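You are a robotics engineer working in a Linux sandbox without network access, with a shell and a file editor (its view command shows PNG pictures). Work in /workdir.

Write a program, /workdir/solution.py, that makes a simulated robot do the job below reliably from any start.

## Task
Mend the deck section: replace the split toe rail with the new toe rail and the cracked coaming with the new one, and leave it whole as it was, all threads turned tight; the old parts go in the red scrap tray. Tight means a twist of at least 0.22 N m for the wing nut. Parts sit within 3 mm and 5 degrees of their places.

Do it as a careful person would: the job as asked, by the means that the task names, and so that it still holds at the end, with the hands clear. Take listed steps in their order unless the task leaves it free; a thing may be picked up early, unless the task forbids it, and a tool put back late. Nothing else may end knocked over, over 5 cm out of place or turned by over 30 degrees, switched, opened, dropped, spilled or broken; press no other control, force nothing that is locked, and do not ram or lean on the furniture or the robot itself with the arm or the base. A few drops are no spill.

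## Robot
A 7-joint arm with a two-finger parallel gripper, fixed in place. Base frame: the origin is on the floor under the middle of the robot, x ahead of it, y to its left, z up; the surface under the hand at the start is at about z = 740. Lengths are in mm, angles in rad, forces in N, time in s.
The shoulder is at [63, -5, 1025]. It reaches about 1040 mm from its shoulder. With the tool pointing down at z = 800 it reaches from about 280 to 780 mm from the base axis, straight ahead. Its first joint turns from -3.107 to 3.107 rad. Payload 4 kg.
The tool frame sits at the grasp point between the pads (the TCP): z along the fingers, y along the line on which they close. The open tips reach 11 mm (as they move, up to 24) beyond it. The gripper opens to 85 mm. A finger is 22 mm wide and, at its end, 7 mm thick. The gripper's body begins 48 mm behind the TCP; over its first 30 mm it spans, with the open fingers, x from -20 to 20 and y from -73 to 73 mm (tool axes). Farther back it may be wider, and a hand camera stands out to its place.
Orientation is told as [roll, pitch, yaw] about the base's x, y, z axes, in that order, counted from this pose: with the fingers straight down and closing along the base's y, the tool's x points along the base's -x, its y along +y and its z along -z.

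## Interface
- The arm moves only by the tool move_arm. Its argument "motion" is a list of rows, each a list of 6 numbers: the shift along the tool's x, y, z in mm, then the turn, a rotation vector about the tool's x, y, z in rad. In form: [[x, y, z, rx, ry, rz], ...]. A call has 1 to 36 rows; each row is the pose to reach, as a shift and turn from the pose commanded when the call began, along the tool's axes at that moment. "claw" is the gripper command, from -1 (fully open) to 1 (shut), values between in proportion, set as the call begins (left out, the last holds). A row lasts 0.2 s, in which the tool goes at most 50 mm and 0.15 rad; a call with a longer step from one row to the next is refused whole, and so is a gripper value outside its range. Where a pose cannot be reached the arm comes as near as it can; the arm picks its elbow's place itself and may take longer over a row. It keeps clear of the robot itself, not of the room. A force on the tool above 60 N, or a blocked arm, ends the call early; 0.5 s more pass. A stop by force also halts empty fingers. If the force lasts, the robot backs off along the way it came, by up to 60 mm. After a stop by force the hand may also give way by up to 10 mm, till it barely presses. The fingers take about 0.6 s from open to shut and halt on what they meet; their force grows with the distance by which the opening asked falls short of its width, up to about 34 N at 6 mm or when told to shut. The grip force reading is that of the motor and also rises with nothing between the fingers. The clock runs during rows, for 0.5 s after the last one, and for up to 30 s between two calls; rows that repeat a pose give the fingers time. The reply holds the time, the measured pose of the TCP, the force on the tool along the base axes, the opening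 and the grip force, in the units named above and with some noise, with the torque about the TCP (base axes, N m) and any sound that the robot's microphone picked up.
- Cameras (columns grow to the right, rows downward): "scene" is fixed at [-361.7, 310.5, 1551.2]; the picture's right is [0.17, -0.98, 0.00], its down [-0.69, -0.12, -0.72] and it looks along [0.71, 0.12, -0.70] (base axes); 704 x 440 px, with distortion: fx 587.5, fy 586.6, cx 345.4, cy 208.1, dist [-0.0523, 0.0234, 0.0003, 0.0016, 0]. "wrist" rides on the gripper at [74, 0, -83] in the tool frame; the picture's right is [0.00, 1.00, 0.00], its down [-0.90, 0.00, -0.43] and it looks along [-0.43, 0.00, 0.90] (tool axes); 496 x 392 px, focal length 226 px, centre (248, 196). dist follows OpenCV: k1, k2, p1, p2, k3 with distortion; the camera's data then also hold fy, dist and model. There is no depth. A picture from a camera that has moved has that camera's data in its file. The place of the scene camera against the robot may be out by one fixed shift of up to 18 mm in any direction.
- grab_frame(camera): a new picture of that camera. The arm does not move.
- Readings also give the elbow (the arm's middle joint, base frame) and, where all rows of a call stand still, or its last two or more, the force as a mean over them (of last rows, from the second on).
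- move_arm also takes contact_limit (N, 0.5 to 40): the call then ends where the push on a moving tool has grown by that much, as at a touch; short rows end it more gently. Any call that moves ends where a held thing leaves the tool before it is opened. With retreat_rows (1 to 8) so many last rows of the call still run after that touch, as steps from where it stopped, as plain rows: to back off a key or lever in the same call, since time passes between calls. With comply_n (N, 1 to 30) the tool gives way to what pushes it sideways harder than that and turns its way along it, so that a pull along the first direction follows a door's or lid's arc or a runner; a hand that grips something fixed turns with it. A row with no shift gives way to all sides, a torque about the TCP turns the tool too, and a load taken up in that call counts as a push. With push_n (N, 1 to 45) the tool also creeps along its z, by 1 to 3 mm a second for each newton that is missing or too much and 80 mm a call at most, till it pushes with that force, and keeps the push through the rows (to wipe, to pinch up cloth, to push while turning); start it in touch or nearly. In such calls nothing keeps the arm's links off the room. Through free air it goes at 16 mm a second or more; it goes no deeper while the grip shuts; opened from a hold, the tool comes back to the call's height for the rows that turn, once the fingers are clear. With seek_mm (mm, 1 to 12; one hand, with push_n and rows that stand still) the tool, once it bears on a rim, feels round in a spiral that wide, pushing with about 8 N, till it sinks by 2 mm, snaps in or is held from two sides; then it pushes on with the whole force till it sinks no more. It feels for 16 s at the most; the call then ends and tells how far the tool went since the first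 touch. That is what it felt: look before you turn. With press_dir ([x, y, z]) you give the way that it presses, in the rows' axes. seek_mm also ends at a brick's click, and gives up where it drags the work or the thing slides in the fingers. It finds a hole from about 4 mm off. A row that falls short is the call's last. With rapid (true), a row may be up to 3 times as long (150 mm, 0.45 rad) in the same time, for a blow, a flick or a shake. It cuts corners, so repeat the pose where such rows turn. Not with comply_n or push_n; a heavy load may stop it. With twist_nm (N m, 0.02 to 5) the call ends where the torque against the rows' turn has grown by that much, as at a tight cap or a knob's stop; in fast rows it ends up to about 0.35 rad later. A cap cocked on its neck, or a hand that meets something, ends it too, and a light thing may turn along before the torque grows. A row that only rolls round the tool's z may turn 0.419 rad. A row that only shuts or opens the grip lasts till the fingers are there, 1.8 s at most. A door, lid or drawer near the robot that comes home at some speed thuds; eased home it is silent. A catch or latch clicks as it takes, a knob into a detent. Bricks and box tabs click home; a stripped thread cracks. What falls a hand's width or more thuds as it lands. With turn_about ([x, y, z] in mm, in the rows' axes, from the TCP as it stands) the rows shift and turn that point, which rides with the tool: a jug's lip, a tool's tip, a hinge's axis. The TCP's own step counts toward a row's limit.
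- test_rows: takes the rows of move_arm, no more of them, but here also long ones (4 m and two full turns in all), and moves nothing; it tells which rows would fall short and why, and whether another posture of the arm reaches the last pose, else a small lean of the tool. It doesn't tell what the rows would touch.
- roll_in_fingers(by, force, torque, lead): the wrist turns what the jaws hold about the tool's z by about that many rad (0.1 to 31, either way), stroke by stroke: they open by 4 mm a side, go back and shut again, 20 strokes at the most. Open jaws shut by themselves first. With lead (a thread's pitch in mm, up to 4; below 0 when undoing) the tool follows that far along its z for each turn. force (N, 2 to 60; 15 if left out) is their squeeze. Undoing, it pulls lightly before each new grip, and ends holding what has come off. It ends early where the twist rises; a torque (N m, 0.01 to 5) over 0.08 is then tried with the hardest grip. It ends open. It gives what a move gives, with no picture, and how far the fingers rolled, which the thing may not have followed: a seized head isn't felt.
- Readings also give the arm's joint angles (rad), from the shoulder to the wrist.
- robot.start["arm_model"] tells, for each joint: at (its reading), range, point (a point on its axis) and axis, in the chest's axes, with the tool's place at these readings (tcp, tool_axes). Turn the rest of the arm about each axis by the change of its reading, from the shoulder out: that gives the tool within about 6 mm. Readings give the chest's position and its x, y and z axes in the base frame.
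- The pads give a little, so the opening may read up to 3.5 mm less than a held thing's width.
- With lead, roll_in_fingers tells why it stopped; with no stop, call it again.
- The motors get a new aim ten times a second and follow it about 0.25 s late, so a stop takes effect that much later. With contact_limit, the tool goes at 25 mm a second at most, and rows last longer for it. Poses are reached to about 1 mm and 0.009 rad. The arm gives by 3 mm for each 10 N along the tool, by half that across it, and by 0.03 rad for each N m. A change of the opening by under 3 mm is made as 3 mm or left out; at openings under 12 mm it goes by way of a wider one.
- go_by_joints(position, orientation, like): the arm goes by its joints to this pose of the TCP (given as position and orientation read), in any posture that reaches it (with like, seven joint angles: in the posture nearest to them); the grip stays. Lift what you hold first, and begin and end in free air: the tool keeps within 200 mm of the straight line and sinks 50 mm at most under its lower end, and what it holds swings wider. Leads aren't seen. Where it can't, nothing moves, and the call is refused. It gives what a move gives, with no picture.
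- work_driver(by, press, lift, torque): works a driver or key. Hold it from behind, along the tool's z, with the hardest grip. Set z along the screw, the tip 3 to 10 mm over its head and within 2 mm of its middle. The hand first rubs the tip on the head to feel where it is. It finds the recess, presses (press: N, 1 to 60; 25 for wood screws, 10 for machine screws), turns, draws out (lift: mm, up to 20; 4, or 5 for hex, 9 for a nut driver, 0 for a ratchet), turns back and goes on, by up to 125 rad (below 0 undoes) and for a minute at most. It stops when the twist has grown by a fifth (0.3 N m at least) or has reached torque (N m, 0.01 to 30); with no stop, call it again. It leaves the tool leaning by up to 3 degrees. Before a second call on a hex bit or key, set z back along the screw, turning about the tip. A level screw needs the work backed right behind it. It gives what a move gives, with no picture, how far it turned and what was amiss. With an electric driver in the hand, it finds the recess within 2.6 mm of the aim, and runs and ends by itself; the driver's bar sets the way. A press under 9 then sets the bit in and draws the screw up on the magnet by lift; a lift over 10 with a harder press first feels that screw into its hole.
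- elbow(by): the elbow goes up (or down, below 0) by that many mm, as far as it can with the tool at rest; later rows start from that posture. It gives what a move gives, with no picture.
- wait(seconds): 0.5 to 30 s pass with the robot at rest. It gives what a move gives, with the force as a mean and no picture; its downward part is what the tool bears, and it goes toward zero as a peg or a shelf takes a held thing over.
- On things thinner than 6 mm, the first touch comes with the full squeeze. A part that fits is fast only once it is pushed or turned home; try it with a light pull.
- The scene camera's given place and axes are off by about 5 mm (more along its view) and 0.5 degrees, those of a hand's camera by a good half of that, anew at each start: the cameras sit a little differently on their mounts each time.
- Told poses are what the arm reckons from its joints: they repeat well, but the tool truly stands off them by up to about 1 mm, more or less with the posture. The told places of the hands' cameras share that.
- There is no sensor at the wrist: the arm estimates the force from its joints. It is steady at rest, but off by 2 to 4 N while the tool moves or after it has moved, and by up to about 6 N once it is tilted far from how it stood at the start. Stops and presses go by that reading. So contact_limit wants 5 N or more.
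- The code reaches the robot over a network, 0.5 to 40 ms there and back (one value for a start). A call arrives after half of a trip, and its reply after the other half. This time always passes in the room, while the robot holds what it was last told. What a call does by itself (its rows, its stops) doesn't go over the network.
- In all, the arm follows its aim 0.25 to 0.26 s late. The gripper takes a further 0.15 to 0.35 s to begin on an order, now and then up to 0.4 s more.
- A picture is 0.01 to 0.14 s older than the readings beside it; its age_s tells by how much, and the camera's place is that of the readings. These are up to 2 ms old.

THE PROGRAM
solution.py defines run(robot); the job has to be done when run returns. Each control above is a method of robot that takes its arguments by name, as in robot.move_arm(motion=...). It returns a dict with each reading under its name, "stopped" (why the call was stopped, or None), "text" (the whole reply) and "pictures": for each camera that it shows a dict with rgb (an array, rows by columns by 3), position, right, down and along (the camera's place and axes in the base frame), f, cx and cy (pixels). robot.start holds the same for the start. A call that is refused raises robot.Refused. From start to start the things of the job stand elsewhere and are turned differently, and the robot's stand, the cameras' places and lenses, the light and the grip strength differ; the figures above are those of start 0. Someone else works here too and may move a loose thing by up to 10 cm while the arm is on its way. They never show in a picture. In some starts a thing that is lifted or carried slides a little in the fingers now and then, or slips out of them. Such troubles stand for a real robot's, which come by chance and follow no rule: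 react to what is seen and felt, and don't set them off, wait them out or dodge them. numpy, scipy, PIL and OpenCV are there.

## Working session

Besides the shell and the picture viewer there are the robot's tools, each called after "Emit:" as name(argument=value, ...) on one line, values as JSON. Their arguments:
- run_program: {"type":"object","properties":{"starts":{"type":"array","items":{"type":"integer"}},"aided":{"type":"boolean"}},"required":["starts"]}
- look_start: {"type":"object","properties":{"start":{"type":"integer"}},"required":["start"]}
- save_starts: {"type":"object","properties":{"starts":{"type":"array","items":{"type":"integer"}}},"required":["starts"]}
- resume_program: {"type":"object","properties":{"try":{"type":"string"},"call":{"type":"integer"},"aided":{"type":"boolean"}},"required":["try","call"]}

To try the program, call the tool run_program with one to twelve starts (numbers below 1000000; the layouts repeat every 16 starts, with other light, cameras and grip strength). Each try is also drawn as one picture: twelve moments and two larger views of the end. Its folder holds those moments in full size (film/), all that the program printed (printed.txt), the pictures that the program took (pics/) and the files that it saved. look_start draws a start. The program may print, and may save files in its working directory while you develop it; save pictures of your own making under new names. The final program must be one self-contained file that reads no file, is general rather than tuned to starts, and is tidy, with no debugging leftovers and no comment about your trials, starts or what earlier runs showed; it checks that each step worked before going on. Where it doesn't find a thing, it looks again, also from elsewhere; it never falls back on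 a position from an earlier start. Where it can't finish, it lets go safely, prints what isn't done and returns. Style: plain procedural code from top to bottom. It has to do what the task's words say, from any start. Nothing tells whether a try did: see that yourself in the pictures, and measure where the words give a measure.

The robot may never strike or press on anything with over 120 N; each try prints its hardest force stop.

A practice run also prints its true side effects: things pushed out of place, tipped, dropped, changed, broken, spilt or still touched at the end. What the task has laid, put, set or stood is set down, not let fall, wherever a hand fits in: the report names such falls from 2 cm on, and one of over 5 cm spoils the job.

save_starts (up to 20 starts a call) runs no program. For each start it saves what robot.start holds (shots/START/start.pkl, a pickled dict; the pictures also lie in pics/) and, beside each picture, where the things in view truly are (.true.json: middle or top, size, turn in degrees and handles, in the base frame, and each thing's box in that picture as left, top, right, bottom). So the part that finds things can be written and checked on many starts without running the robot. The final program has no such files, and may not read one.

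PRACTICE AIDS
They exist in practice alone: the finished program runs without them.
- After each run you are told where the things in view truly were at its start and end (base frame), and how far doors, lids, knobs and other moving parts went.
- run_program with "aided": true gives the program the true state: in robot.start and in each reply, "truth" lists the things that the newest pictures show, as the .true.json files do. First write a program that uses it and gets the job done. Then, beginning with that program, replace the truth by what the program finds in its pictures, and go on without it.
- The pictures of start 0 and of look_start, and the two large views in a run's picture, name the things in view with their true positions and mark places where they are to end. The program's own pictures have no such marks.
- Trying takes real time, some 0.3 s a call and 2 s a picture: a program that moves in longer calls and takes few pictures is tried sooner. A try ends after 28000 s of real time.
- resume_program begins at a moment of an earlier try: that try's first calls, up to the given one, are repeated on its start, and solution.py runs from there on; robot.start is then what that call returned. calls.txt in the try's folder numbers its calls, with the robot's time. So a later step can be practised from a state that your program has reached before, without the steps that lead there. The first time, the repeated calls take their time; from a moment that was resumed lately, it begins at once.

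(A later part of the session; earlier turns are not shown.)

Emit:
run_program(starts=[106,107,108,109,110,111,112,113,114,115,116,117], aided=true)

```text
start 106: the program ran to its end; ended at 1500 s after 830 calls; force stops 0; side effects: none; picture: runs/058_start106/film.png
truly, at the start (base frame, mm): new toe rail middle [200.0, 607.0, 759.0], turned 55.0 degrees; sheet track middle [330.0, 401.0, 825.0], turned -45.0 degrees; new coaming middle [175.0, 765.0, 782.0], turned 54.0 degrees; coaming cap middle [408.0, 479.0, 872.0], turned -45.0 degrees; wing nut middle [260.0, 472.0, 840.0], turned -45.0 degrees; wing nut middle [401.0, 330.0, 840.0], turned -45.0 degrees; wing nut middle [337.0, 549.0, 888.0], turned -45.0 degrees; wing nut middle [479.0, 408.0, 888.0], turned -45.0 degrees; split toe rail middle [330.0, 401.0, 801.0], turned -45.0 degrees; cracked coaming middle [408.0, 479.0, 824.0], turned -45.0 degrees; red scrap tray top [619.0, 244.0, 744.0], turned -45.0 degrees
truly, at the end (base frame, mm): new toe rail middle [331.0, 401.0, 801.0], turned 135.0 degrees; sheet track middle [331.0, 401.0, 825.0], turned -45.0 degrees; new coaming middle [409.0, 478.0, 824.0], turned 135.0 degrees; coaming cap middle [409.0, 478.0, 872.0], turned -45.0 degrees; wing nut middle [260.0, 472.0, 840.0], turned 88.0 degrees; wing nut middle [401.0, 330.0, 840.0], turned -95.0 degrees; wing nut middle [337.0, 549.0, 888.0], turned 81.0 degrees; wing nut middle [479.0, 408.0, 888.0], turned -96.0 degrees; split toe rail middle [594.0, 269.0, 763.0], turned -135.0 degrees; cracked coaming middle [645.0, 218.0, 786.0], turned -135.0 degrees; red scrap tray top [619.0, 244.0, 744.0], turned -45.0 degrees; red scrap tray middle [619.0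, 244.0, 757.0], turned -45.0 degrees
The deck section is mended.

start 107: the program ran to its end; ended at 1509 s after 831 calls; force stops 0; side effects: none; picture: runs/058_start107/film.png
truly, at the start (base frame, mm): new toe rail middle [371.0, 610.0, 759.0], turned 37.0 degrees; sheet track middle [436.0, 366.0, 825.0], turned -45.0 degrees; new coaming middle [221.0, 778.0, 782.0], turned -72.0 degrees; coaming cap middle [514.0, 443.0, 872.0], turned -45.0 degrees; wing nut middle [366.0, 436.0, 840.0], turned -45.0 degrees; wing nut middle [507.0, 295.0, 840.0], turned -45.0 degrees; wing nut middle [443.0, 514.0, 888.0], turned -45.0 degrees; wing nut middle [585.0, 373.0, 888.0], turned -45.0 degrees; split toe rail middle [436.0, 366.0, 801.0], turned -45.0 degrees; cracked coaming middle [514.0, 443.0, 824.0], turned -45.0 degrees; red scrap tray top [725.0, 209.0, 744.0], turned -45.0 degrees
truly, at the end (base frame, mm): new toe rail middle [437.0, 366.0, 801.0], turned -45.0 degrees; sheet track middle [436.0, 366.0, 825.0], turned -45.0 degrees; new coaming middle [515.0, 443.0, 824.0], turned -45.0 degrees; coaming cap middle [514.0, 444.0, 872.0], turned -45.0 degrees; wing nut middle [366.0, 436.0, 840.0], turned 76.0 degrees; wing nut middle [507.0, 295.0, 840.0], turned -101.0 degrees; wing nut middle [443.0, 514.0, 888.0], turned 87.0 degrees; wing nut middle [585.0, 373.0, 888.0], turned 85.0 degrees; split toe rail middle [699.0, 234.0, 763.0], turned -135.0 degrees; cracked coaming middle [750.0, 184.0, 786.0], turned -135.0 degrees; red scrap tray top [725.0, 209.0, 744.0], turned -45.0 degrees; red scrap tray middle [725.0, 209.0, 757.0], turned -45.0 degrees
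Trouble: the new toe rail is not where it seemed to be.
The deck section is mended.

start 108: the program ran to its end; ended at 1511 s after 824 calls; force stops 0; side effects: none; picture: runs/058_start108/film.png
truly, at the start (base frame, mm): new toe rail middle [373.0, 539.0, 759.0], turned 50.0 degrees; sheet track middle [401.0, 260.0, 825.0], turned -45.0 degrees; new coaming middle [231.0, 674.0, 782.0], turned -174.0 degrees; coaming cap middle [479.0, 337.0, 872.0], turned -45.0 degrees; wing nut middle [330.0, 330.0, 840.0], turned -45.0 degrees; wing nut middle [472.0, 189.0, 840.0], turned -45.0 degrees; wing nut middle [408.0, 408.0, 888.0], turned -45.0 degrees; wing nut middle [549.0, 267.0, 888.0], turned -45.0 degrees; split toe rail middle [401.0, 260.0, 801.0], turned -45.0 degrees; cracked coaming middle [479.0, 337.0, 824.0], turned -45.0 degrees; red scrap tray top [689.0, 103.0, 744.0], turned -45.0 degrees
truly, at the end (base frame, mm): new toe rail middle [401.0, 260.0, 801.0], turned -45.0 degrees; sheet track middle [401.0, 260.0, 825.0], turned -45.0 degrees; new coaming middle [479.0, 338.0, 824.0], turned 135.0 degrees; coaming cap middle [480.0, 337.0, 872.0], turned -45.0 degrees; wing nut middle [330.0, 330.0, 840.0], turned 80.0 degrees; wing nut middle [472.0, 189.0, 840.0], turned -96.0 degrees; wing nut middle [408.0, 408.0, 888.0], turned 82.0 degrees; wing nut middle [549.0, 267.0, 888.0], turned -89.0 degrees; split toe rail middle [665.0, 128.0, 763.0], turned 45.0 degrees; cracked coaming middle [715.0, 78.0, 786.0], turned -135.0 degrees; red scrap tray top [689.0, 103.0, 744.0], turned -45.0 degrees; red scrap tray middle [689.0, 103.0, 757.0], turned -45.0 degrees
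The deck section is mended.

start 109: the program ran to its end; ended at 1810 s after 1028 calls; force stops 0; side effects: none; picture: runs/058_start109/film.png
truly, at the start (base frame, mm): new toe rail middle [336.0, 603.0, 759.0], turned -136.0 degrees; sheet track middle [401.0, 330.0, 825.0], turned -45.0 degrees; new coaming middle [246.0, 697.0, 782.0], turned 61.0 degrees; coaming cap middle [479.0, 408.0, 872.0], turned -45.0 degrees; wing nut middle [330.0, 401.0, 840.0], turned -45.0 degrees; wing nut middle [472.0, 260.0, 840.0], turned -45.0 degrees; wing nut middle [408.0, 479.0, 888.0], turned -45.0 degrees; wing nut middle [549.0, 337.0, 888.0], turned -45.0 degrees; split toe rail middle [401.0, 330.0, 801.0], turned -45.0 degrees; cracked coaming middle [479.0, 408.0, 824.0], turned -45.0 degrees; red scrap tray top [689.0, 173.0, 744.0], turned -45.0 degrees
truly, at the end (base frame, mm): new toe rail middle [401.0, 331.0, 801.0], turned 135.0 degrees; sheet track middle [400.0, 331.0, 825.0], turned -45.0 degrees; new coaming middle [480.0, 408.0, 824.0], turned 135.0 degrees; coaming cap middle [479.0, 409.0, 872.0], turned -45.0 degrees; wing nut middle [330.0, 401.0, 840.0], turned 78.0 degrees; wing nut middle [472.0, 260.0, 840.0], turned 85.0 degrees; wing nut middle [408.0, 479.0, 888.0], turned 79.0 degrees; wing nut middle [549.0, 337.0, 888.0], turned 85.0 degrees; split toe rail middle [664.0, 199.0, 763.0], turned -135.0 degrees; cracked coaming middle [715.0, 148.0, 786.0], turned -135.0 degrees; red scrap tray top [689.0, 173.0, 744.0], turned -45.0 degrees; red scrap tray middle [689.0, 173.0, 757.0], turned -45.0 degrees
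Trouble: the sheet track is not where it seemed to be.
Trouble: the wing nut 2 slipped out of the fingers.
Trouble: the wing nut 3 slipped out of the fingers.
Trouble: the wing nut 3 does not come to lie where it can be gripped.
Trouble: the wing nut 3 is not where it seemed to be.
Trouble: the wing nut 4 slipped out of the fingers.
The deck section is mended.

start 110: the program ran to its end; ended at 1530 s after 826 calls; force stops 0; side effects: none; picture: runs/058_start110/film.png
truly, at the start (base frame, mm): new toe rail middle [368.0, 573.0, 759.0], turned 55.0 degrees; sheet track middle [472.0, 260.0, 825.0], turned -45.0 degrees; new coaming middle [248.0, 620.0, 782.0], turned 41.0 degrees; coaming cap middle [549.0, 337.0, 872.0], turned -45.0 degrees; wing nut middle [401.0, 330.0, 840.0], turned -45.0 degrees; wing nut middle [542.0, 189.0, 840.0], turned -45.0 degrees; wing nut middle [479.0, 408.0, 888.0], turned -45.0 degrees; wing nut middle [620.0, 267.0, 888.0], turned -45.0 degrees; split toe rail middle [472.0, 260.0, 801.0], turned -45.0 degrees; cracked coaming middle [549.0, 337.0, 824.0], turned -45.0 degrees; red scrap tray top [760.0, 103.0, 744.0], turned -45.0 degrees
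truly, at the end (base frame, mm): new toe rail middle [472.0, 259.0, 801.0], turned 135.0 degrees; sheet track middle [472.0, 259.0, 825.0], turned -45.0 degrees; new coaming middle [549.0, 338.0, 824.0], turned -45.0 degrees; coaming cap middle [550.0, 338.0, 872.0], turned -45.0 degrees; wing nut middle [401.0, 330.0, 840.0], turned 77.0 degrees; wing nut middle [542.0, 189.0, 840.0], turned -100.0 degrees; wing nut middle [479.0, 408.0, 888.0], turned 76.0 degrees; wing nut middle [620.0, 267.0, 888.0], turned 78.0 degrees; split toe rail middle [735.0, 128.0, 763.0], turned 45.0 degrees; cracked coaming middle [785.0, 78.0, 786.0], turned 45.0 degrees; red scrap tray top [760.0, 103.0, 744.0], turned -45.0 degrees
The deck section is mended.

start 111: the program ran to its end; ended at 1668 s after 923 calls; force stops 0; side effects: none; picture: runs/058_start111/film.png
truly, at the start (base frame, mm): new toe rail middle [636.0, 208.0, 759.0], turned 2.0 degrees; sheet track middle [567.0, 0.0, 825.0], turned -90.0 degrees; new coaming middle [634.0, 377.0, 782.0], turned -18.0 degrees; coaming cap middle [677.0, 0.0, 872.0], turned -90.0 degrees; wing nut middle [567.0, 100.0, 840.0], turned -90.0 degrees; wing nut middle [567.0, -100.0, 840.0], turned -90.0 degrees; wing nut middle [677.0, 100.0, 888.0], turned -90.0 degrees; wing nut middle [677.0, -100.0, 888.0], turned -90.0 degrees; split toe rail middle [567.0, 0.0, 801.0], turned -90.0 degrees; cracked coaming middle [677.0, 0.0, 824.0], turned -90.0 degrees; red scrap tray top [660.0, -315.0, 744.0], turned -90.0 degrees
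truly, at the end (base frame, mm): new toe rail middle [568.0, 1.0, 801.0], turned -90.0 degrees; sheet track middle [567.0, 1.0, 825.0], turned -90.0 degrees; new coaming middle [677.0, 1.0, 824.0], turned -90.0 degrees; coaming cap middle [677.0, 1.0, 872.0], turned -90.0 degrees; wing nut middle [567.0, 100.0, 840.0], turned 32.0 degrees; wing nut middle [567.0, -100.0, 840.0], turned -139.0 degrees; wing nut middle [677.0, 100.0, 888.0], turned 37.0 degrees; wing nut middle [677.0, -100.0, 888.0], turned 38.0 degrees; split toe rail middle [661.0, -280.0, 763.0], turned -180.0 degrees; cracked coaming middle [660.0, -351.0, 786.0], turned -180.0 degrees; red scrap tray top [660.0, -315.0, 744.0], turned -90.0 degrees
Trouble: the sheet track slipped out of the fingers.
Trouble: the wing nut 1 is not where it seemed to be.
The deck section is mended.

start 112: the program ran to its end; ended at 1536 s after 850 calls; force stops 0; side effects: none; picture: runs/058_start112/film.png
truly, at the start (base frame, mm): new toe rail middle [205.0, 627.0, 759.0], turned 49.0 degrees; sheet track middle [295.0, 366.0, 825.0], turned -45.0 degrees; new coaming middle [156.0, 725.0, 782.0], turned 32.0 degrees; coaming cap middle [373.0, 443.0, 872.0], turned -45.0 degrees; wing nut middle [224.0, 436.0, 840.0], turned -45.0 degrees; wing nut middle [366.0, 295.0, 840.0], turned -45.0 degrees; wing nut middle [302.0, 514.0, 888.0], turned -45.0 degrees; wing nut middle [443.0, 373.0, 888.0], turned -45.0 degrees; split toe rail middle [295.0, 366.0, 801.0], turned -45.0 degrees; cracked coaming middle [373.0, 443.0, 824.0], turned -45.0 degrees; red scrap tray top [583.0, 209.0, 744.0], turned -45.0 degrees
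truly, at the end (base frame, mm): new toe rail middle [296.0, 365.0, 801.0], turned 135.0 degrees; sheet track middle [295.0, 366.0, 825.0], turned -45.0 degrees; new coaming middle [372.0, 444.0, 824.0], turned -45.0 degrees; coaming cap middle [373.0, 443.0, 872.0], turned -45.0 degrees; wing nut middle [224.0, 436.0, 840.0], turned 79.0 degrees; wing nut middle [366.0, 295.0, 840.0], turned 85.0 degrees; wing nut middle [302.0, 514.0, 888.0], turned 72.0 degrees; wing nut middle [443.0, 373.0, 888.0], turned 78.0 degrees; split toe rail middle [557.0, 234.0, 763.0], turned -135.0 degrees; cracked coaming middle [609.0, 184.0, 786.0], turned -135.0 degrees; red scrap tray top [583.0, 209.0, 744.0], turned -45.0 degrees; red scrap tray middle [583.0, 209.0, 757.0], turned -45.0 degrees
Trouble: the cracked coaming slipped out of the fingers.
The deck section is mended.

start 113: the program ran to its end; ended at 1570 s after 865 calls; force stops 0; side effects: none; picture: runs/058_start113/film.png
truly, at the start (base frame, mm): new toe rail middle [271.0, 483.0, 759.0], turned 47.0 degrees; sheet track middle [401.0, 260.0, 825.0], turned -45.0 degrees; new coaming middle [276.0, 670.0, 782.0], turned 67.0 degrees; coaming cap middle [479.0, 337.0, 872.0], turned -45.0 degrees; wing nut middle [330.0, 330.0, 840.0], turned -45.0 degrees; wing nut middle [472.0, 189.0, 840.0], turned -45.0 degrees; wing nut middle [408.0, 408.0, 888.0], turned -45.0 degrees; wing nut middle [549.0, 267.0, 888.0], turned -45.0 degrees; split toe rail middle [401.0, 260.0, 801.0], turned -45.0 degrees; cracked coaming middle [479.0, 337.0, 824.0], turned -45.0 degrees; red scrap tray top [689.0, 103.0, 744.0], turned -45.0 degrees
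truly, at the end (base frame, mm): new toe rail middle [401.0, 260.0, 801.0], turned -45.0 degrees; sheet track middle [401.0, 260.0, 825.0], turned -45.0 degrees; new coaming middle [480.0, 337.0, 824.0], turned 135.0 degrees; coaming cap middle [479.0, 338.0, 872.0], turned -45.0 degrees; wing nut middle [330.0, 330.0, 840.0], turned 77.0 degrees; wing nut middle [472.0, 189.0, 840.0], turned -103.0 degrees; wing nut middle [408.0, 408.0, 888.0], turned 80.0 degrees; wing nut middle [549.0, 267.0, 888.0], turned -97.0 degrees; split toe rail middle [665.0, 129.0, 763.0], turned 45.0 degrees; cracked coaming middle [715.0, 77.0, 786.0], turned -135.0 degrees; red scrap tray top [689.0, 103.0, 744.0], turned -45.0 degrees; red scrap tray middle [689.0, 103.0, 757.0], turned -45.0 degrees
Trouble: the split toe rail slipped out of the fingers.
Trouble: the new toe rail is not where it seemed to be.
The deck section is mended.

start 114: the program ran to its end; ended at 1542 s after 844 calls; force stops 0; side effects: none; picture: runs/058_start114/film.png
truly, at the start (base frame, mm): new toe rail middle [270.0, 567.0, 759.0], turned -160.0 degrees; sheet track middle [401.0, 330.0, 825.0], turned -45.0 degrees; new coaming middle [159.0, 674.0, 782.0], turned 36.0 degrees; coaming cap middle [479.0, 408.0, 872.0], turned -45.0 degrees; wing nut middle [330.0, 401.0, 840.0], turned -45.0 degrees; wing nut middle [472.0, 260.0, 840.0], turned -45.0 degrees; wing nut middle [408.0, 479.0, 888.0], turned -45.0 degrees; wing nut middle [549.0, 337.0, 888.0], turned -45.0 degrees; split toe rail middle [401.0, 330.0, 801.0], turned -45.0 degrees; cracked coaming middle [479.0, 408.0, 824.0], turned -45.0 degrees; red scrap tray top [689.0, 173.0, 744.0], turned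 -45.0 degrees
truly, at the end (base frame, mm): new toe rail middle [401.0, 330.0, 801.0], turned 135.0 degrees; sheet track middle [401.0, 330.0, 825.0], turned -45.0 degrees; new coaming middle [478.0, 409.0, 824.0], turned -45.0 degrees; coaming cap middle [479.0, 409.0, 872.0], turned -45.0 degrees; wing nut middle [330.0, 401.0, 840.0], turned -99.0 degrees; wing nut middle [472.0, 260.0, 840.0], turned 86.0 degrees; wing nut middle [408.0, 479.0, 888.0], turned 83.0 degrees; wing nut middle [549.0, 337.0, 888.0], turned 82.0 degrees; split toe rail middle [664.0, 199.0, 763.0], turned -135.0 degrees; cracked coaming middle [714.0, 148.0, 786.0], turned -135.0 degrees; red scrap tray top [689.0, 173.0, 744.0], turned -45.0 degrees; red scrap tray middle [689.0, 173.0, 757.0], turned -45.0 degrees
Trouble: the wing nut 2 is not where it seemed to be.
The deck section is mended.

start 115: the program ran to its end; ended at 1451 s after 809 calls; force stops 0; side effects: none; picture: runs/058_start115/film.png
truly, at the start (base frame, mm): new toe rail middle [260.0, 457.0, 759.0], turned 37.0 degrees; sheet track middle [401.0, 260.0, 825.0], turned -45.0 degrees; new coaming middle [136.0, 624.0, 782.0], turned 57.0 degrees; coaming cap middle [479.0, 337.0, 872.0], turned -45.0 degrees; wing nut middle [330.0, 330.0, 840.0], turned -45.0 degrees; wing nut middle [472.0, 189.0, 840.0], turned -45.0 degrees; wing nut middle [408.0, 408.0, 888.0], turned -45.0 degrees; wing nut middle [549.0, 267.0, 888.0], turned -45.0 degrees; split toe rail middle [401.0, 260.0, 801.0], turned -45.0 degrees; cracked coaming middle [479.0, 337.0, 824.0], turned -45.0 degrees; red scrap tray top [689.0, 103.0, 744.0], turned -45.0 degrees
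truly, at the end (base frame, mm): new toe rail middle [401.0, 260.0, 801.0], turned -45.0 degrees; sheet track middle [402.0, 260.0, 825.0], turned -45.0 degrees; new coaming middle [479.0, 337.0, 824.0], turned 135.0 degrees; coaming cap middle [479.0, 338.0, 872.0], turned -45.0 degrees; wing nut middle [330.0, 330.0, 840.0], turned 82.0 degrees; wing nut middle [472.0, 189.0, 840.0], turned 86.0 degrees; wing nut middle [408.0, 408.0, 888.0], turned -97.0 degrees; wing nut middle [549.0, 267.0, 888.0], turned 84.0 degrees; split toe rail middle [665.0, 129.0, 763.0], turned 45.0 degrees; cracked coaming middle [715.0, 77.0, 786.0], turned -135.0 degrees; red scrap tray top [689.0, 103.0, 744.0], turned -45.0 degrees; red scrap tray middle [689.0, 103.0, 757.0], turned -45.0 degrees
The deck section is mended.

start 116: the program ran to its end; ended at 1006 s after 623 calls; force stops 0; side effects: none; picture: runs/058_start116/film.png
truly, at the start (base frame, mm): new toe rail middle [181.0, 524.0, 759.0], turned -52.0 degrees; sheet track middle [401.0, 401.0, 825.0], turned -45.0 degrees; new coaming middle [302.0, 805.0, 782.0], turned 89.0 degrees; coaming cap middle [479.0, 479.0, 872.0], turned -45.0 degrees; wing nut middle [330.0, 472.0, 840.0], turned -45.0 degrees; wing nut middle [472.0, 330.0, 840.0], turned -45.0 degrees; wing nut middle [408.0, 549.0, 888.0], turned -45.0 degrees; wing nut middle [549.0, 408.0, 888.0], turned -45.0 degrees; split toe rail middle [401.0, 401.0, 801.0], turned -45.0 degrees; cracked coaming middle [479.0, 479.0, 824.0], turned -45.0 degrees; red scrap tray top [689.0, 244.0, 744.0], turned -45.0 degrees
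truly, at the end (base frame, mm): new toe rail middle [401.0, 401.0, 810.0], turned -45.0 degrees; sheet track middle [479.0, 267.0, 787.0], turned -115.0 degrees; new coaming middle [302.0, 805.0, 782.0], turned 89.0 degrees; coaming cap middle [479.0, 479.0, 872.0], turned -45.0 degrees; wing nut middle [91.0, 713.0, 751.0], turned 112.0 degrees; wing nut middle [719.0, 83.0, 751.0], turned 112.0 degrees; wing nut middle [408.0, 549.0, 888.0], turned -45.0 degrees; wing nut middle [549.0, 408.0, 888.0], turned -45.0 degrees; split toe rail middle [665.0, 268.0, 763.0], turned -135.0 degrees; cracked coaming middle [479.0, 479.0, 824.0], turned -45.0 degrees; red scrap tray top [690.0, 244.0, 744.0], turned -45.0 degrees; red scrap tray middle [690.0, 244.0, 757.0], turned -45.0 degrees
Trouble: something is in the way under the sheet track.
Trouble: the sheet track was not found.
Trouble: the sheet track slipped out of the fingers.
Trouble: the sheet track is not where it seemed to be.
Trouble: the sheet track slipped out of the fingers.
Trouble: the sheet track is not where it seemed to be.
Trouble: the sheet track slipped out of the fingers.
Not done: put the sheet track back.
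Not done: screw the wing nut 1 on tight.
Not done: screw the wing nut 2 on tight.
Not done: take off the wing nut 3.
Not done: take off the wing nut 4.
Not done: take off the coaming cap.
Not done: put the cracked coaming in the tray.
Not done: fit the new coaming.
Not done: put the coaming cap back.
Not done: screw the wing nut 3 on tight.
Not done: screw the wing nut 4 on tight.
Not done: see that the split toe rail is in the tray.
Not done: see that the cracked coaming is in the tray.

start 117: the program ran to its end; ended at 1410 s after 775 calls; force stops 0; side effects: none; picture: runs/058_start117/film.png
truly, at the start (base frame, mm): new toe rail middle [254.0, 566.0, 759.0], turned 43.0 degrees; sheet track middle [401.0, 330.0, 825.0], turned -45.0 degrees; new coaming middle [195.0, 698.0, 782.0], turned 78.0 degrees; coaming cap middle [479.0, 408.0, 872.0], turned -45.0 degrees; wing nut middle [330.0, 401.0, 840.0], turned -45.0 degrees; wing nut middle [472.0, 260.0, 840.0], turned -45.0 degrees; wing nut middle [408.0, 479.0, 888.0], turned -45.0 degrees; wing nut middle [549.0, 337.0, 888.0], turned -45.0 degrees; split toe rail middle [401.0, 330.0, 801.0], turned -45.0 degrees; cracked coaming middle [479.0, 408.0, 824.0], turned -45.0 degrees; red scrap tray top [689.0, 173.0, 744.0], turned -45.0 degrees
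truly, at the end (base frame, mm): new toe rail middle [401.0, 331.0, 801.0], turned -45.0 degrees; sheet track middle [401.0, 331.0, 825.0], turned -45.0 degrees; new coaming middle [480.0, 408.0, 824.0], turned 135.0 degrees; coaming cap middle [478.0, 409.0, 872.0], turned -45.0 degrees; wing nut middle [330.0, 401.0, 840.0], turned 75.0 degrees; wing nut middle [472.0, 260.0, 840.0], turned 76.0 degrees; wing nut middle [477.0, 622.0, 746.0], turned 145.0 degrees; wing nut middle [549.0, 337.0, 888.0], turned 94.0 degrees; split toe rail middle [664.0, 199.0, 763.0], turned -135.0 degrees; cracked coaming middle [715.0, 148.0, 786.0], turned -135.0 degrees; red scrap tray top [689.0, 173.0, 744.0], turned -45.0 degrees; red scrap tray middle [689.0, 173.0, 757.0], turned -45.0 degrees
Trouble: the wing nut 4 slipped out of the fingers.
Trouble: the fingers cannot get at the wing nut 4.
Trouble: the fingers cannot get at the wing nut 4.
Trouble: the fingers cannot get at the wing nut 4.
Trouble: the fingers cannot get at the wing nut 4.
Trouble: the fingers cannot get at the wing nut 4.
Trouble: the fingers cannot get at the wing nut 4.
Not done: screw the wing nut 4 on tight.
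Not done: see that the split toe rail is in the tray.
Not done: see that the cracked coaming is in the tray.
```

```bash
cd /workdir; sed -n '/STEP 0/,/STEP 6/p' runs/058_start116/log.txt | cut -c1-170 | sed 's/  */ /g' | grep -v "SAID Not" | head -90
```

```text
 31 50 === STEP 0 take_off_nut wing nut 1
 31 50 free_spots sheet track 1 [ 80. -146.] 
 31 50 free_spots wing nut 1 4 [450. -56.] 
 31 50 > unscrew wing nut 1
 34 60 lower None short 0.3 w 50.0 
 46 83 align_deck wing nut 1 [471.4 330.2] [441.2 441.3] -45.10 
 92 173 free_spots wing nut 1 30 [450. -56.] 
 92 173 > set_down wing nut 1
 96 185 lower wing nut 1 short 9.2 w 14.4 touch at [450. -56. -9.9] yaw -0 up 1.00 err [0.2 0.2 0.1] 22.8 tilt 0 
 101 192 fit_nut wing nut 1 q 0.80 at [450.2 -54.9 -10.5] yaw -22 up 1.00 err [-0.2 1.3 -0.5] 0.5 tilt 0 
 101 192 === STEP 1 take_off_nut wing nut 2
 101 192 free_spots sheet track 1 [ 80. -146.] 
 101 192 free_spots wing nut 2 4 [-440. -56.] 
 101 192 > unscrew wing nut 2
 104 200 lower None short 0.3 w 50.7 
 116 222 align_deck wing nut 2 [330.1 471.7] [441.1 441.3] -45.03 
 162 309 free_spots wing nut 2 30 [-440. -56.] 
 162 309 > set_down wing nut 2
 166 321 lower wing nut 2 short 9.4 w 14.4 touch at [-440.2 -56.1 -9.7] yaw -0 up 1.00 err [-0.5 -0.4 0.3] 22.8 tilt 0 
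 171 326 fit_nut wing nut 2 q 0.76 at [-439.7 -55.6 -10.5] yaw -23 up 1.00 err [-0.1 0. -0.5] -0.4 tilt 0 
 171 326 === STEP 2 take_off_strip sheet track
 174 330 fit sheet track q 1.00 at [ -0.2 -56.4 64. ] yaw 0 up 1.00 err [-0.4 0.4 0. ] -0.0 tilt 0 
 174 330 free_spots sheet track 4 [ 80. -146.] 
 174 330 plan_grasp sheet track shift [10. 0. 20.5] lean 0.00 open 48.0 twist -1.6 -1.5 endlean 0.00 
 174 330 > pick_up sheet track
 179 341 fit sheet track q 1.00 at [ 0.4 -56.8 64. ] yaw -0 up 1.00 err [ 0.2 -0. 0. ] -0.1 tilt 0 
 185 347 in hand sheet track True n 1 q 1.00 at [ -0.3 -56.7 101.9] yaw 0 up 1.00 err [-0.4 0.1 -0.1] 0.0 tilt 0
 185 347 > set_down sheet track
 188 350 in hand sheet track True n 1 q 0.79 at [ 79.5 -146.1 14.3] yaw 0 up 1.00 err [ 0.1 -0.3 -0.7] -0.0 tilt 4
 190 352 lower sheet track short 28.3 w 23.9 touch at [ 80.1 -146.6 4. ] yaw 0 up 1.00 err [-0.1 -0.1 -2. ] 0.1 tilt 9 
 191 353 lower sheet track short 28.0 w 23.9 touch at [ 80.2 -146.6 4. ] yaw 0 up 1.00 err [ 0.1 -0.1 -2. ] -0.0 tilt 9 
 192 354 SAID Trouble: something is in the way under the sheet track. 23.9
 192 354 > back_off sheet track
 192 354 free_spots sheet track 30 [ 80. -146.] 
 192 354 > set_down sheet track
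 195 357 in hand sheet track True n 1 q 0.95 at [ 80.1 -146.3 13.1] yaw 0 up 1.00 err [-0.6 -0.4 -1.9] -0.0 tilt 9
 197 359 lower sheet track short 28.6 w 23.9 touch at [ 79.6 -145.4 3.1] yaw -0 up 1.00 err [-0.5 -0.3 -2.9] -0.1 tilt 9 
 198 360 lower sheet track short 26.9 w 23.9 touch at [ 80.3 -145.5 3. ] yaw -0 up 1.00 err [-1.2 -0.3 -3. ] -0.2 tilt 9 
 205 366 fit sheet track q 0.52 at [ 82.3 -145.6 -16. ] yaw -1 up 1.00 err [ 1.5 0.3 -22. ] -0.8 tilt 9 
 205 366 fit sheet track q 0.59 at [ 73.2 -146.7 -16. ] yaw -0 up 1.00 err [ -7.6 -0.9 -22. ] -0.1 tilt 9 
 205 366 fit sheet track q 0.39 at [ -18.3 -147.6 -16. ] yaw 1 up 1.00 err [-99.2 -0.8 -22. ] 0.5 tilt 9 
 209 373 fit sheet track q 0.57 at [ 79.2 -144.1 -16. ] yaw -1 up 1.00 err [ -1.6 1.7 -22. ] -0.8 tilt 9 
 209 373 === STEP 3 scrap split toe rail
 212 378 fit scrap tray q 0.96 at [316.9 36.6 -3.5] yaw 179 up 1.00 err [-2.1 -0.6 0.5] -0.9 tilt 0 
 215 381 fit split toe rail q 0.98 at [ 1.5 -56.9 40. ] yaw -0 up 1.00 err [ 1.4 -0.1 0. ] -0.1 tilt 0 
 215 381 plan_grasp split toe rail shift [-10. 0. 16.] lean 0.00 open 56.0 twist 1.5 0.3 endlean 0.00 
 215 381 > pick_up split toe rail
 219 391 fit split toe rail q 0.95 at [ 0.6 -56.3 40. ] yaw -0 up 1.00 err [0.4 0.5 0. ] -0.1 tilt 0 
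 225 398 in hand split toe rail True n 1 q 1.00 at [ 0.8 -56.5 116.2] yaw -0 up 1.00 err [0.6 0.3 0.2] -0.1 tilt 0
 228 403 in hand split toe rail True n 1 q 1.00 at [281.5 37.7 59. ] yaw -91 up 1.00 err [ 0.4 -0. 0. ] 0.2 tilt 0
 229 404 fit scrap tray q 0.60 at [316. 36.6 -3.5] yaw 180 up 1.00 err [-1.2 -0.6 0.5] -0.1 tilt 0 
 229 404 > set_down split toe rail
 232 406 in hand split toe rail True n 1 q 1.00 at [280.1 35.7 58.3] yaw -90 up 1.00 err [-0.4 -0. 0.3] -0.3 tilt 0
 234 411 lower split toe rail short 8.1 w 31.9 touch at [279.7 36. 2.2] yaw -90 up 1.00 err [ 0.7 -0.4 0.2] -0.3 tilt 0 
 239 416 fit split toe rail q 1.00 at [280.8 36.8 2. ] yaw -90 up 1.00 err [-0.1 0.7 0. ] -0.3 tilt 0 
 239 416 === STEP 4 fit_bar new toe rail
 242 421 fit new toe rail q 0.31 at [-240.6 -134.3 -2. ] yaw 172 up 1.00 err [62.6 -0.5 0. ] -0.3 tilt 0 
 242 421 fit new toe rail q 0.96 at [-177.7 -143.5 -2. ] yaw 172 up 1.00 err [-0.9 -0.5 0. ] -0.3 tilt 0 
 242 421 plan_grasp new toe rail shift [10. 0. 16.] lean 0.00 open 48.0 twist 0.9 1.5 endlean 0.00 
 242 421 > pick_up new toe rail
 246 428 fit new toe rail q 1.00 at [-178.3 -143.5 -2. ] yaw 172 up 1.00 err [-0.3 -0.5 0. ] -0.3 tilt 0 
 252 434 in hand new toe rail True n 1 q 1.00 at [-178.2 -143.7 21.7] yaw 172 up 1.00 err [ 0.2 0.5 -0.3] -0.2 tilt 0
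 252 434 > onto_studs new toe rail
 255 438 in hand new toe rail True n 1 q 1.00 at [ 0.5 -56.9 127.2] yaw 180 up 1.00 err [-0.3 0.1 0.2] -0.3 tilt 0
 258 442 lower new toe rail short -0.8 w 31.9 at [ -0.1 -56.8 90.2] yaw -180 up 1.00 err [0.3 0. 0.2] 0.2 tilt 0 
 259 445 lower new toe rail short 12.3 w 31.9 touch at [ -0.1 -56.6 45.2] yaw 180 up 1.00 err [ 0.3 -0.2 -0.8] -0.0 tilt 2 
 260 446 lower new toe rail short 13.3 w 31.9 touch at [ 0. -56.7 45.3] yaw 180 up 1.00 err [ 0.1 -0.1 -0.7] -0.1 tilt 2 
 266 452 fit new toe rail q 0.82 at [ -0.3 -56.8 40. ] yaw 180 up 1.00 err [ 0.4 -0. -6. ] -0.2 tilt 2 
 266 452 === STEP 5 fit_bar sheet track
 269 455 fit sheet track q 0.00 at [ 79.2 -144.1 -16. ] yaw -1 up 1.00 err [-76.4 -62.3 -42. ] 58.2 tilt 180 
 269 455 fit sheet track q 0.00 at [ 11.5 -75.2 -16. ] yaw -2 up 1.00 err [-145.2 1.4 -42. ] 56.5 tilt 180 
 272 460 fit sheet track q 0.00 at [ 79.2 -144.1 -16. ] yaw -1 up 1.00 err [-76.4 -62.3 -42. ] 58.2 tilt 180 
 272 460 fit sheet track q 0.00 at [ 65.2 -72.3 -16. ] yaw 3 up 1.00 err [-90.7 14.6 -42. ] 61.5 tilt 180 
 282 476 > search sheet track
 286 484 fit sheet track q 0.00 at [ 56.7 -75.2 -16. ] yaw 3 up 1.00 err [-99.3 12.1 -42. ] 61.5 tilt 180 
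 286 484 fit sheet track q 0.00 at [-76.2 -78.1 -16. ] yaw 0 up 1.00 err [-232.6 4.9 -42. ] 59.0 tilt 180 
 286 484 fit sheet track q 0.00 at [ 65.2 -78. -16. ] yaw 0 up 1.00 err [-91.2 4.9 -42. ] 59.0 tilt 180 
 289 488 fit sheet track q 0.00 at [ 56.7 -75.2 -16. ] yaw 3 up 1.00 err [-99.3 12.1 -42. ] 61.5 tilt 180 
 289 488 fit sheet track q 0.00 at [-14. -83.7 -16. ] yaw 0 up 1.00 err [-170.4 -0.7 -42. ] 59.0 tilt 180 
 289 488 fit sheet track q 0.00 at [ 76.5 -83.6 -16. ] yaw 0 up 1.00 err [-79.9 -0.7 -42. ] 59.0 tilt 180 
 293 495 fit sheet track q 0.00 at [-76.2 -78.1 -16. ] yaw 0 up 1.00 err [-232.6 4.9 -42. ] 59.0 tilt 180 
 293 495 fit sheet track q 0.00 at [-59.2 -78. -16. ] yaw 0 up 1.00 err [-215.7 4.9 -42. ] 59.0 tilt 180 
 293 495 fit sheet track q 0.00 at [ 36.9 -78. -16. ] yaw 3 up 1.00 err [-119.2 10.2 -42. ] 61.5 tilt 180 
 297 502 fit sheet track q 0.00 at [-76.2 -78.1 -16. ] yaw 0 up 1.00 err [-232.6 4.9 -42. ] 59.0 tilt 180 
 297 502 fit sheet track q 0.00 at [-59.2 -83.7 -16. ] yaw 0 up 1.00 err [-215.7 -0.7 -42. ] 59.0 tilt 180 
 297 502 fit sheet track q 0.00 at [ 31.3 -83.7 -16. ] yaw 0 up 1.00 err [-125.2 -0.7 -42. ] 59.0 tilt 180 
 301 508 fit sheet track q 0.00 at [280.1 18.3 -16. ] yaw -90 up 1.00 err [-101.1 123.7 -42. ] -31.0 tilt 180 
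 301 508 fit sheet track q 0.00 at [280.1 1.3 -16. ] yaw -92 up 1.00 err [-89.5 120. -42. ] -33.5 tilt 180 
 301 508 fit sheet track q 0.00 at [280.1 91.9 -16. ] yaw -92 up 1.00 err [-179.9 116. -42. ] -33.5 tilt 180 
 301 508 fit sheet track q 0.27 at [277.4 -82.3 -16. ] yaw -95 up 1.00 err [-10.4 120.5 -42. ] -35.7 tilt 180 
```

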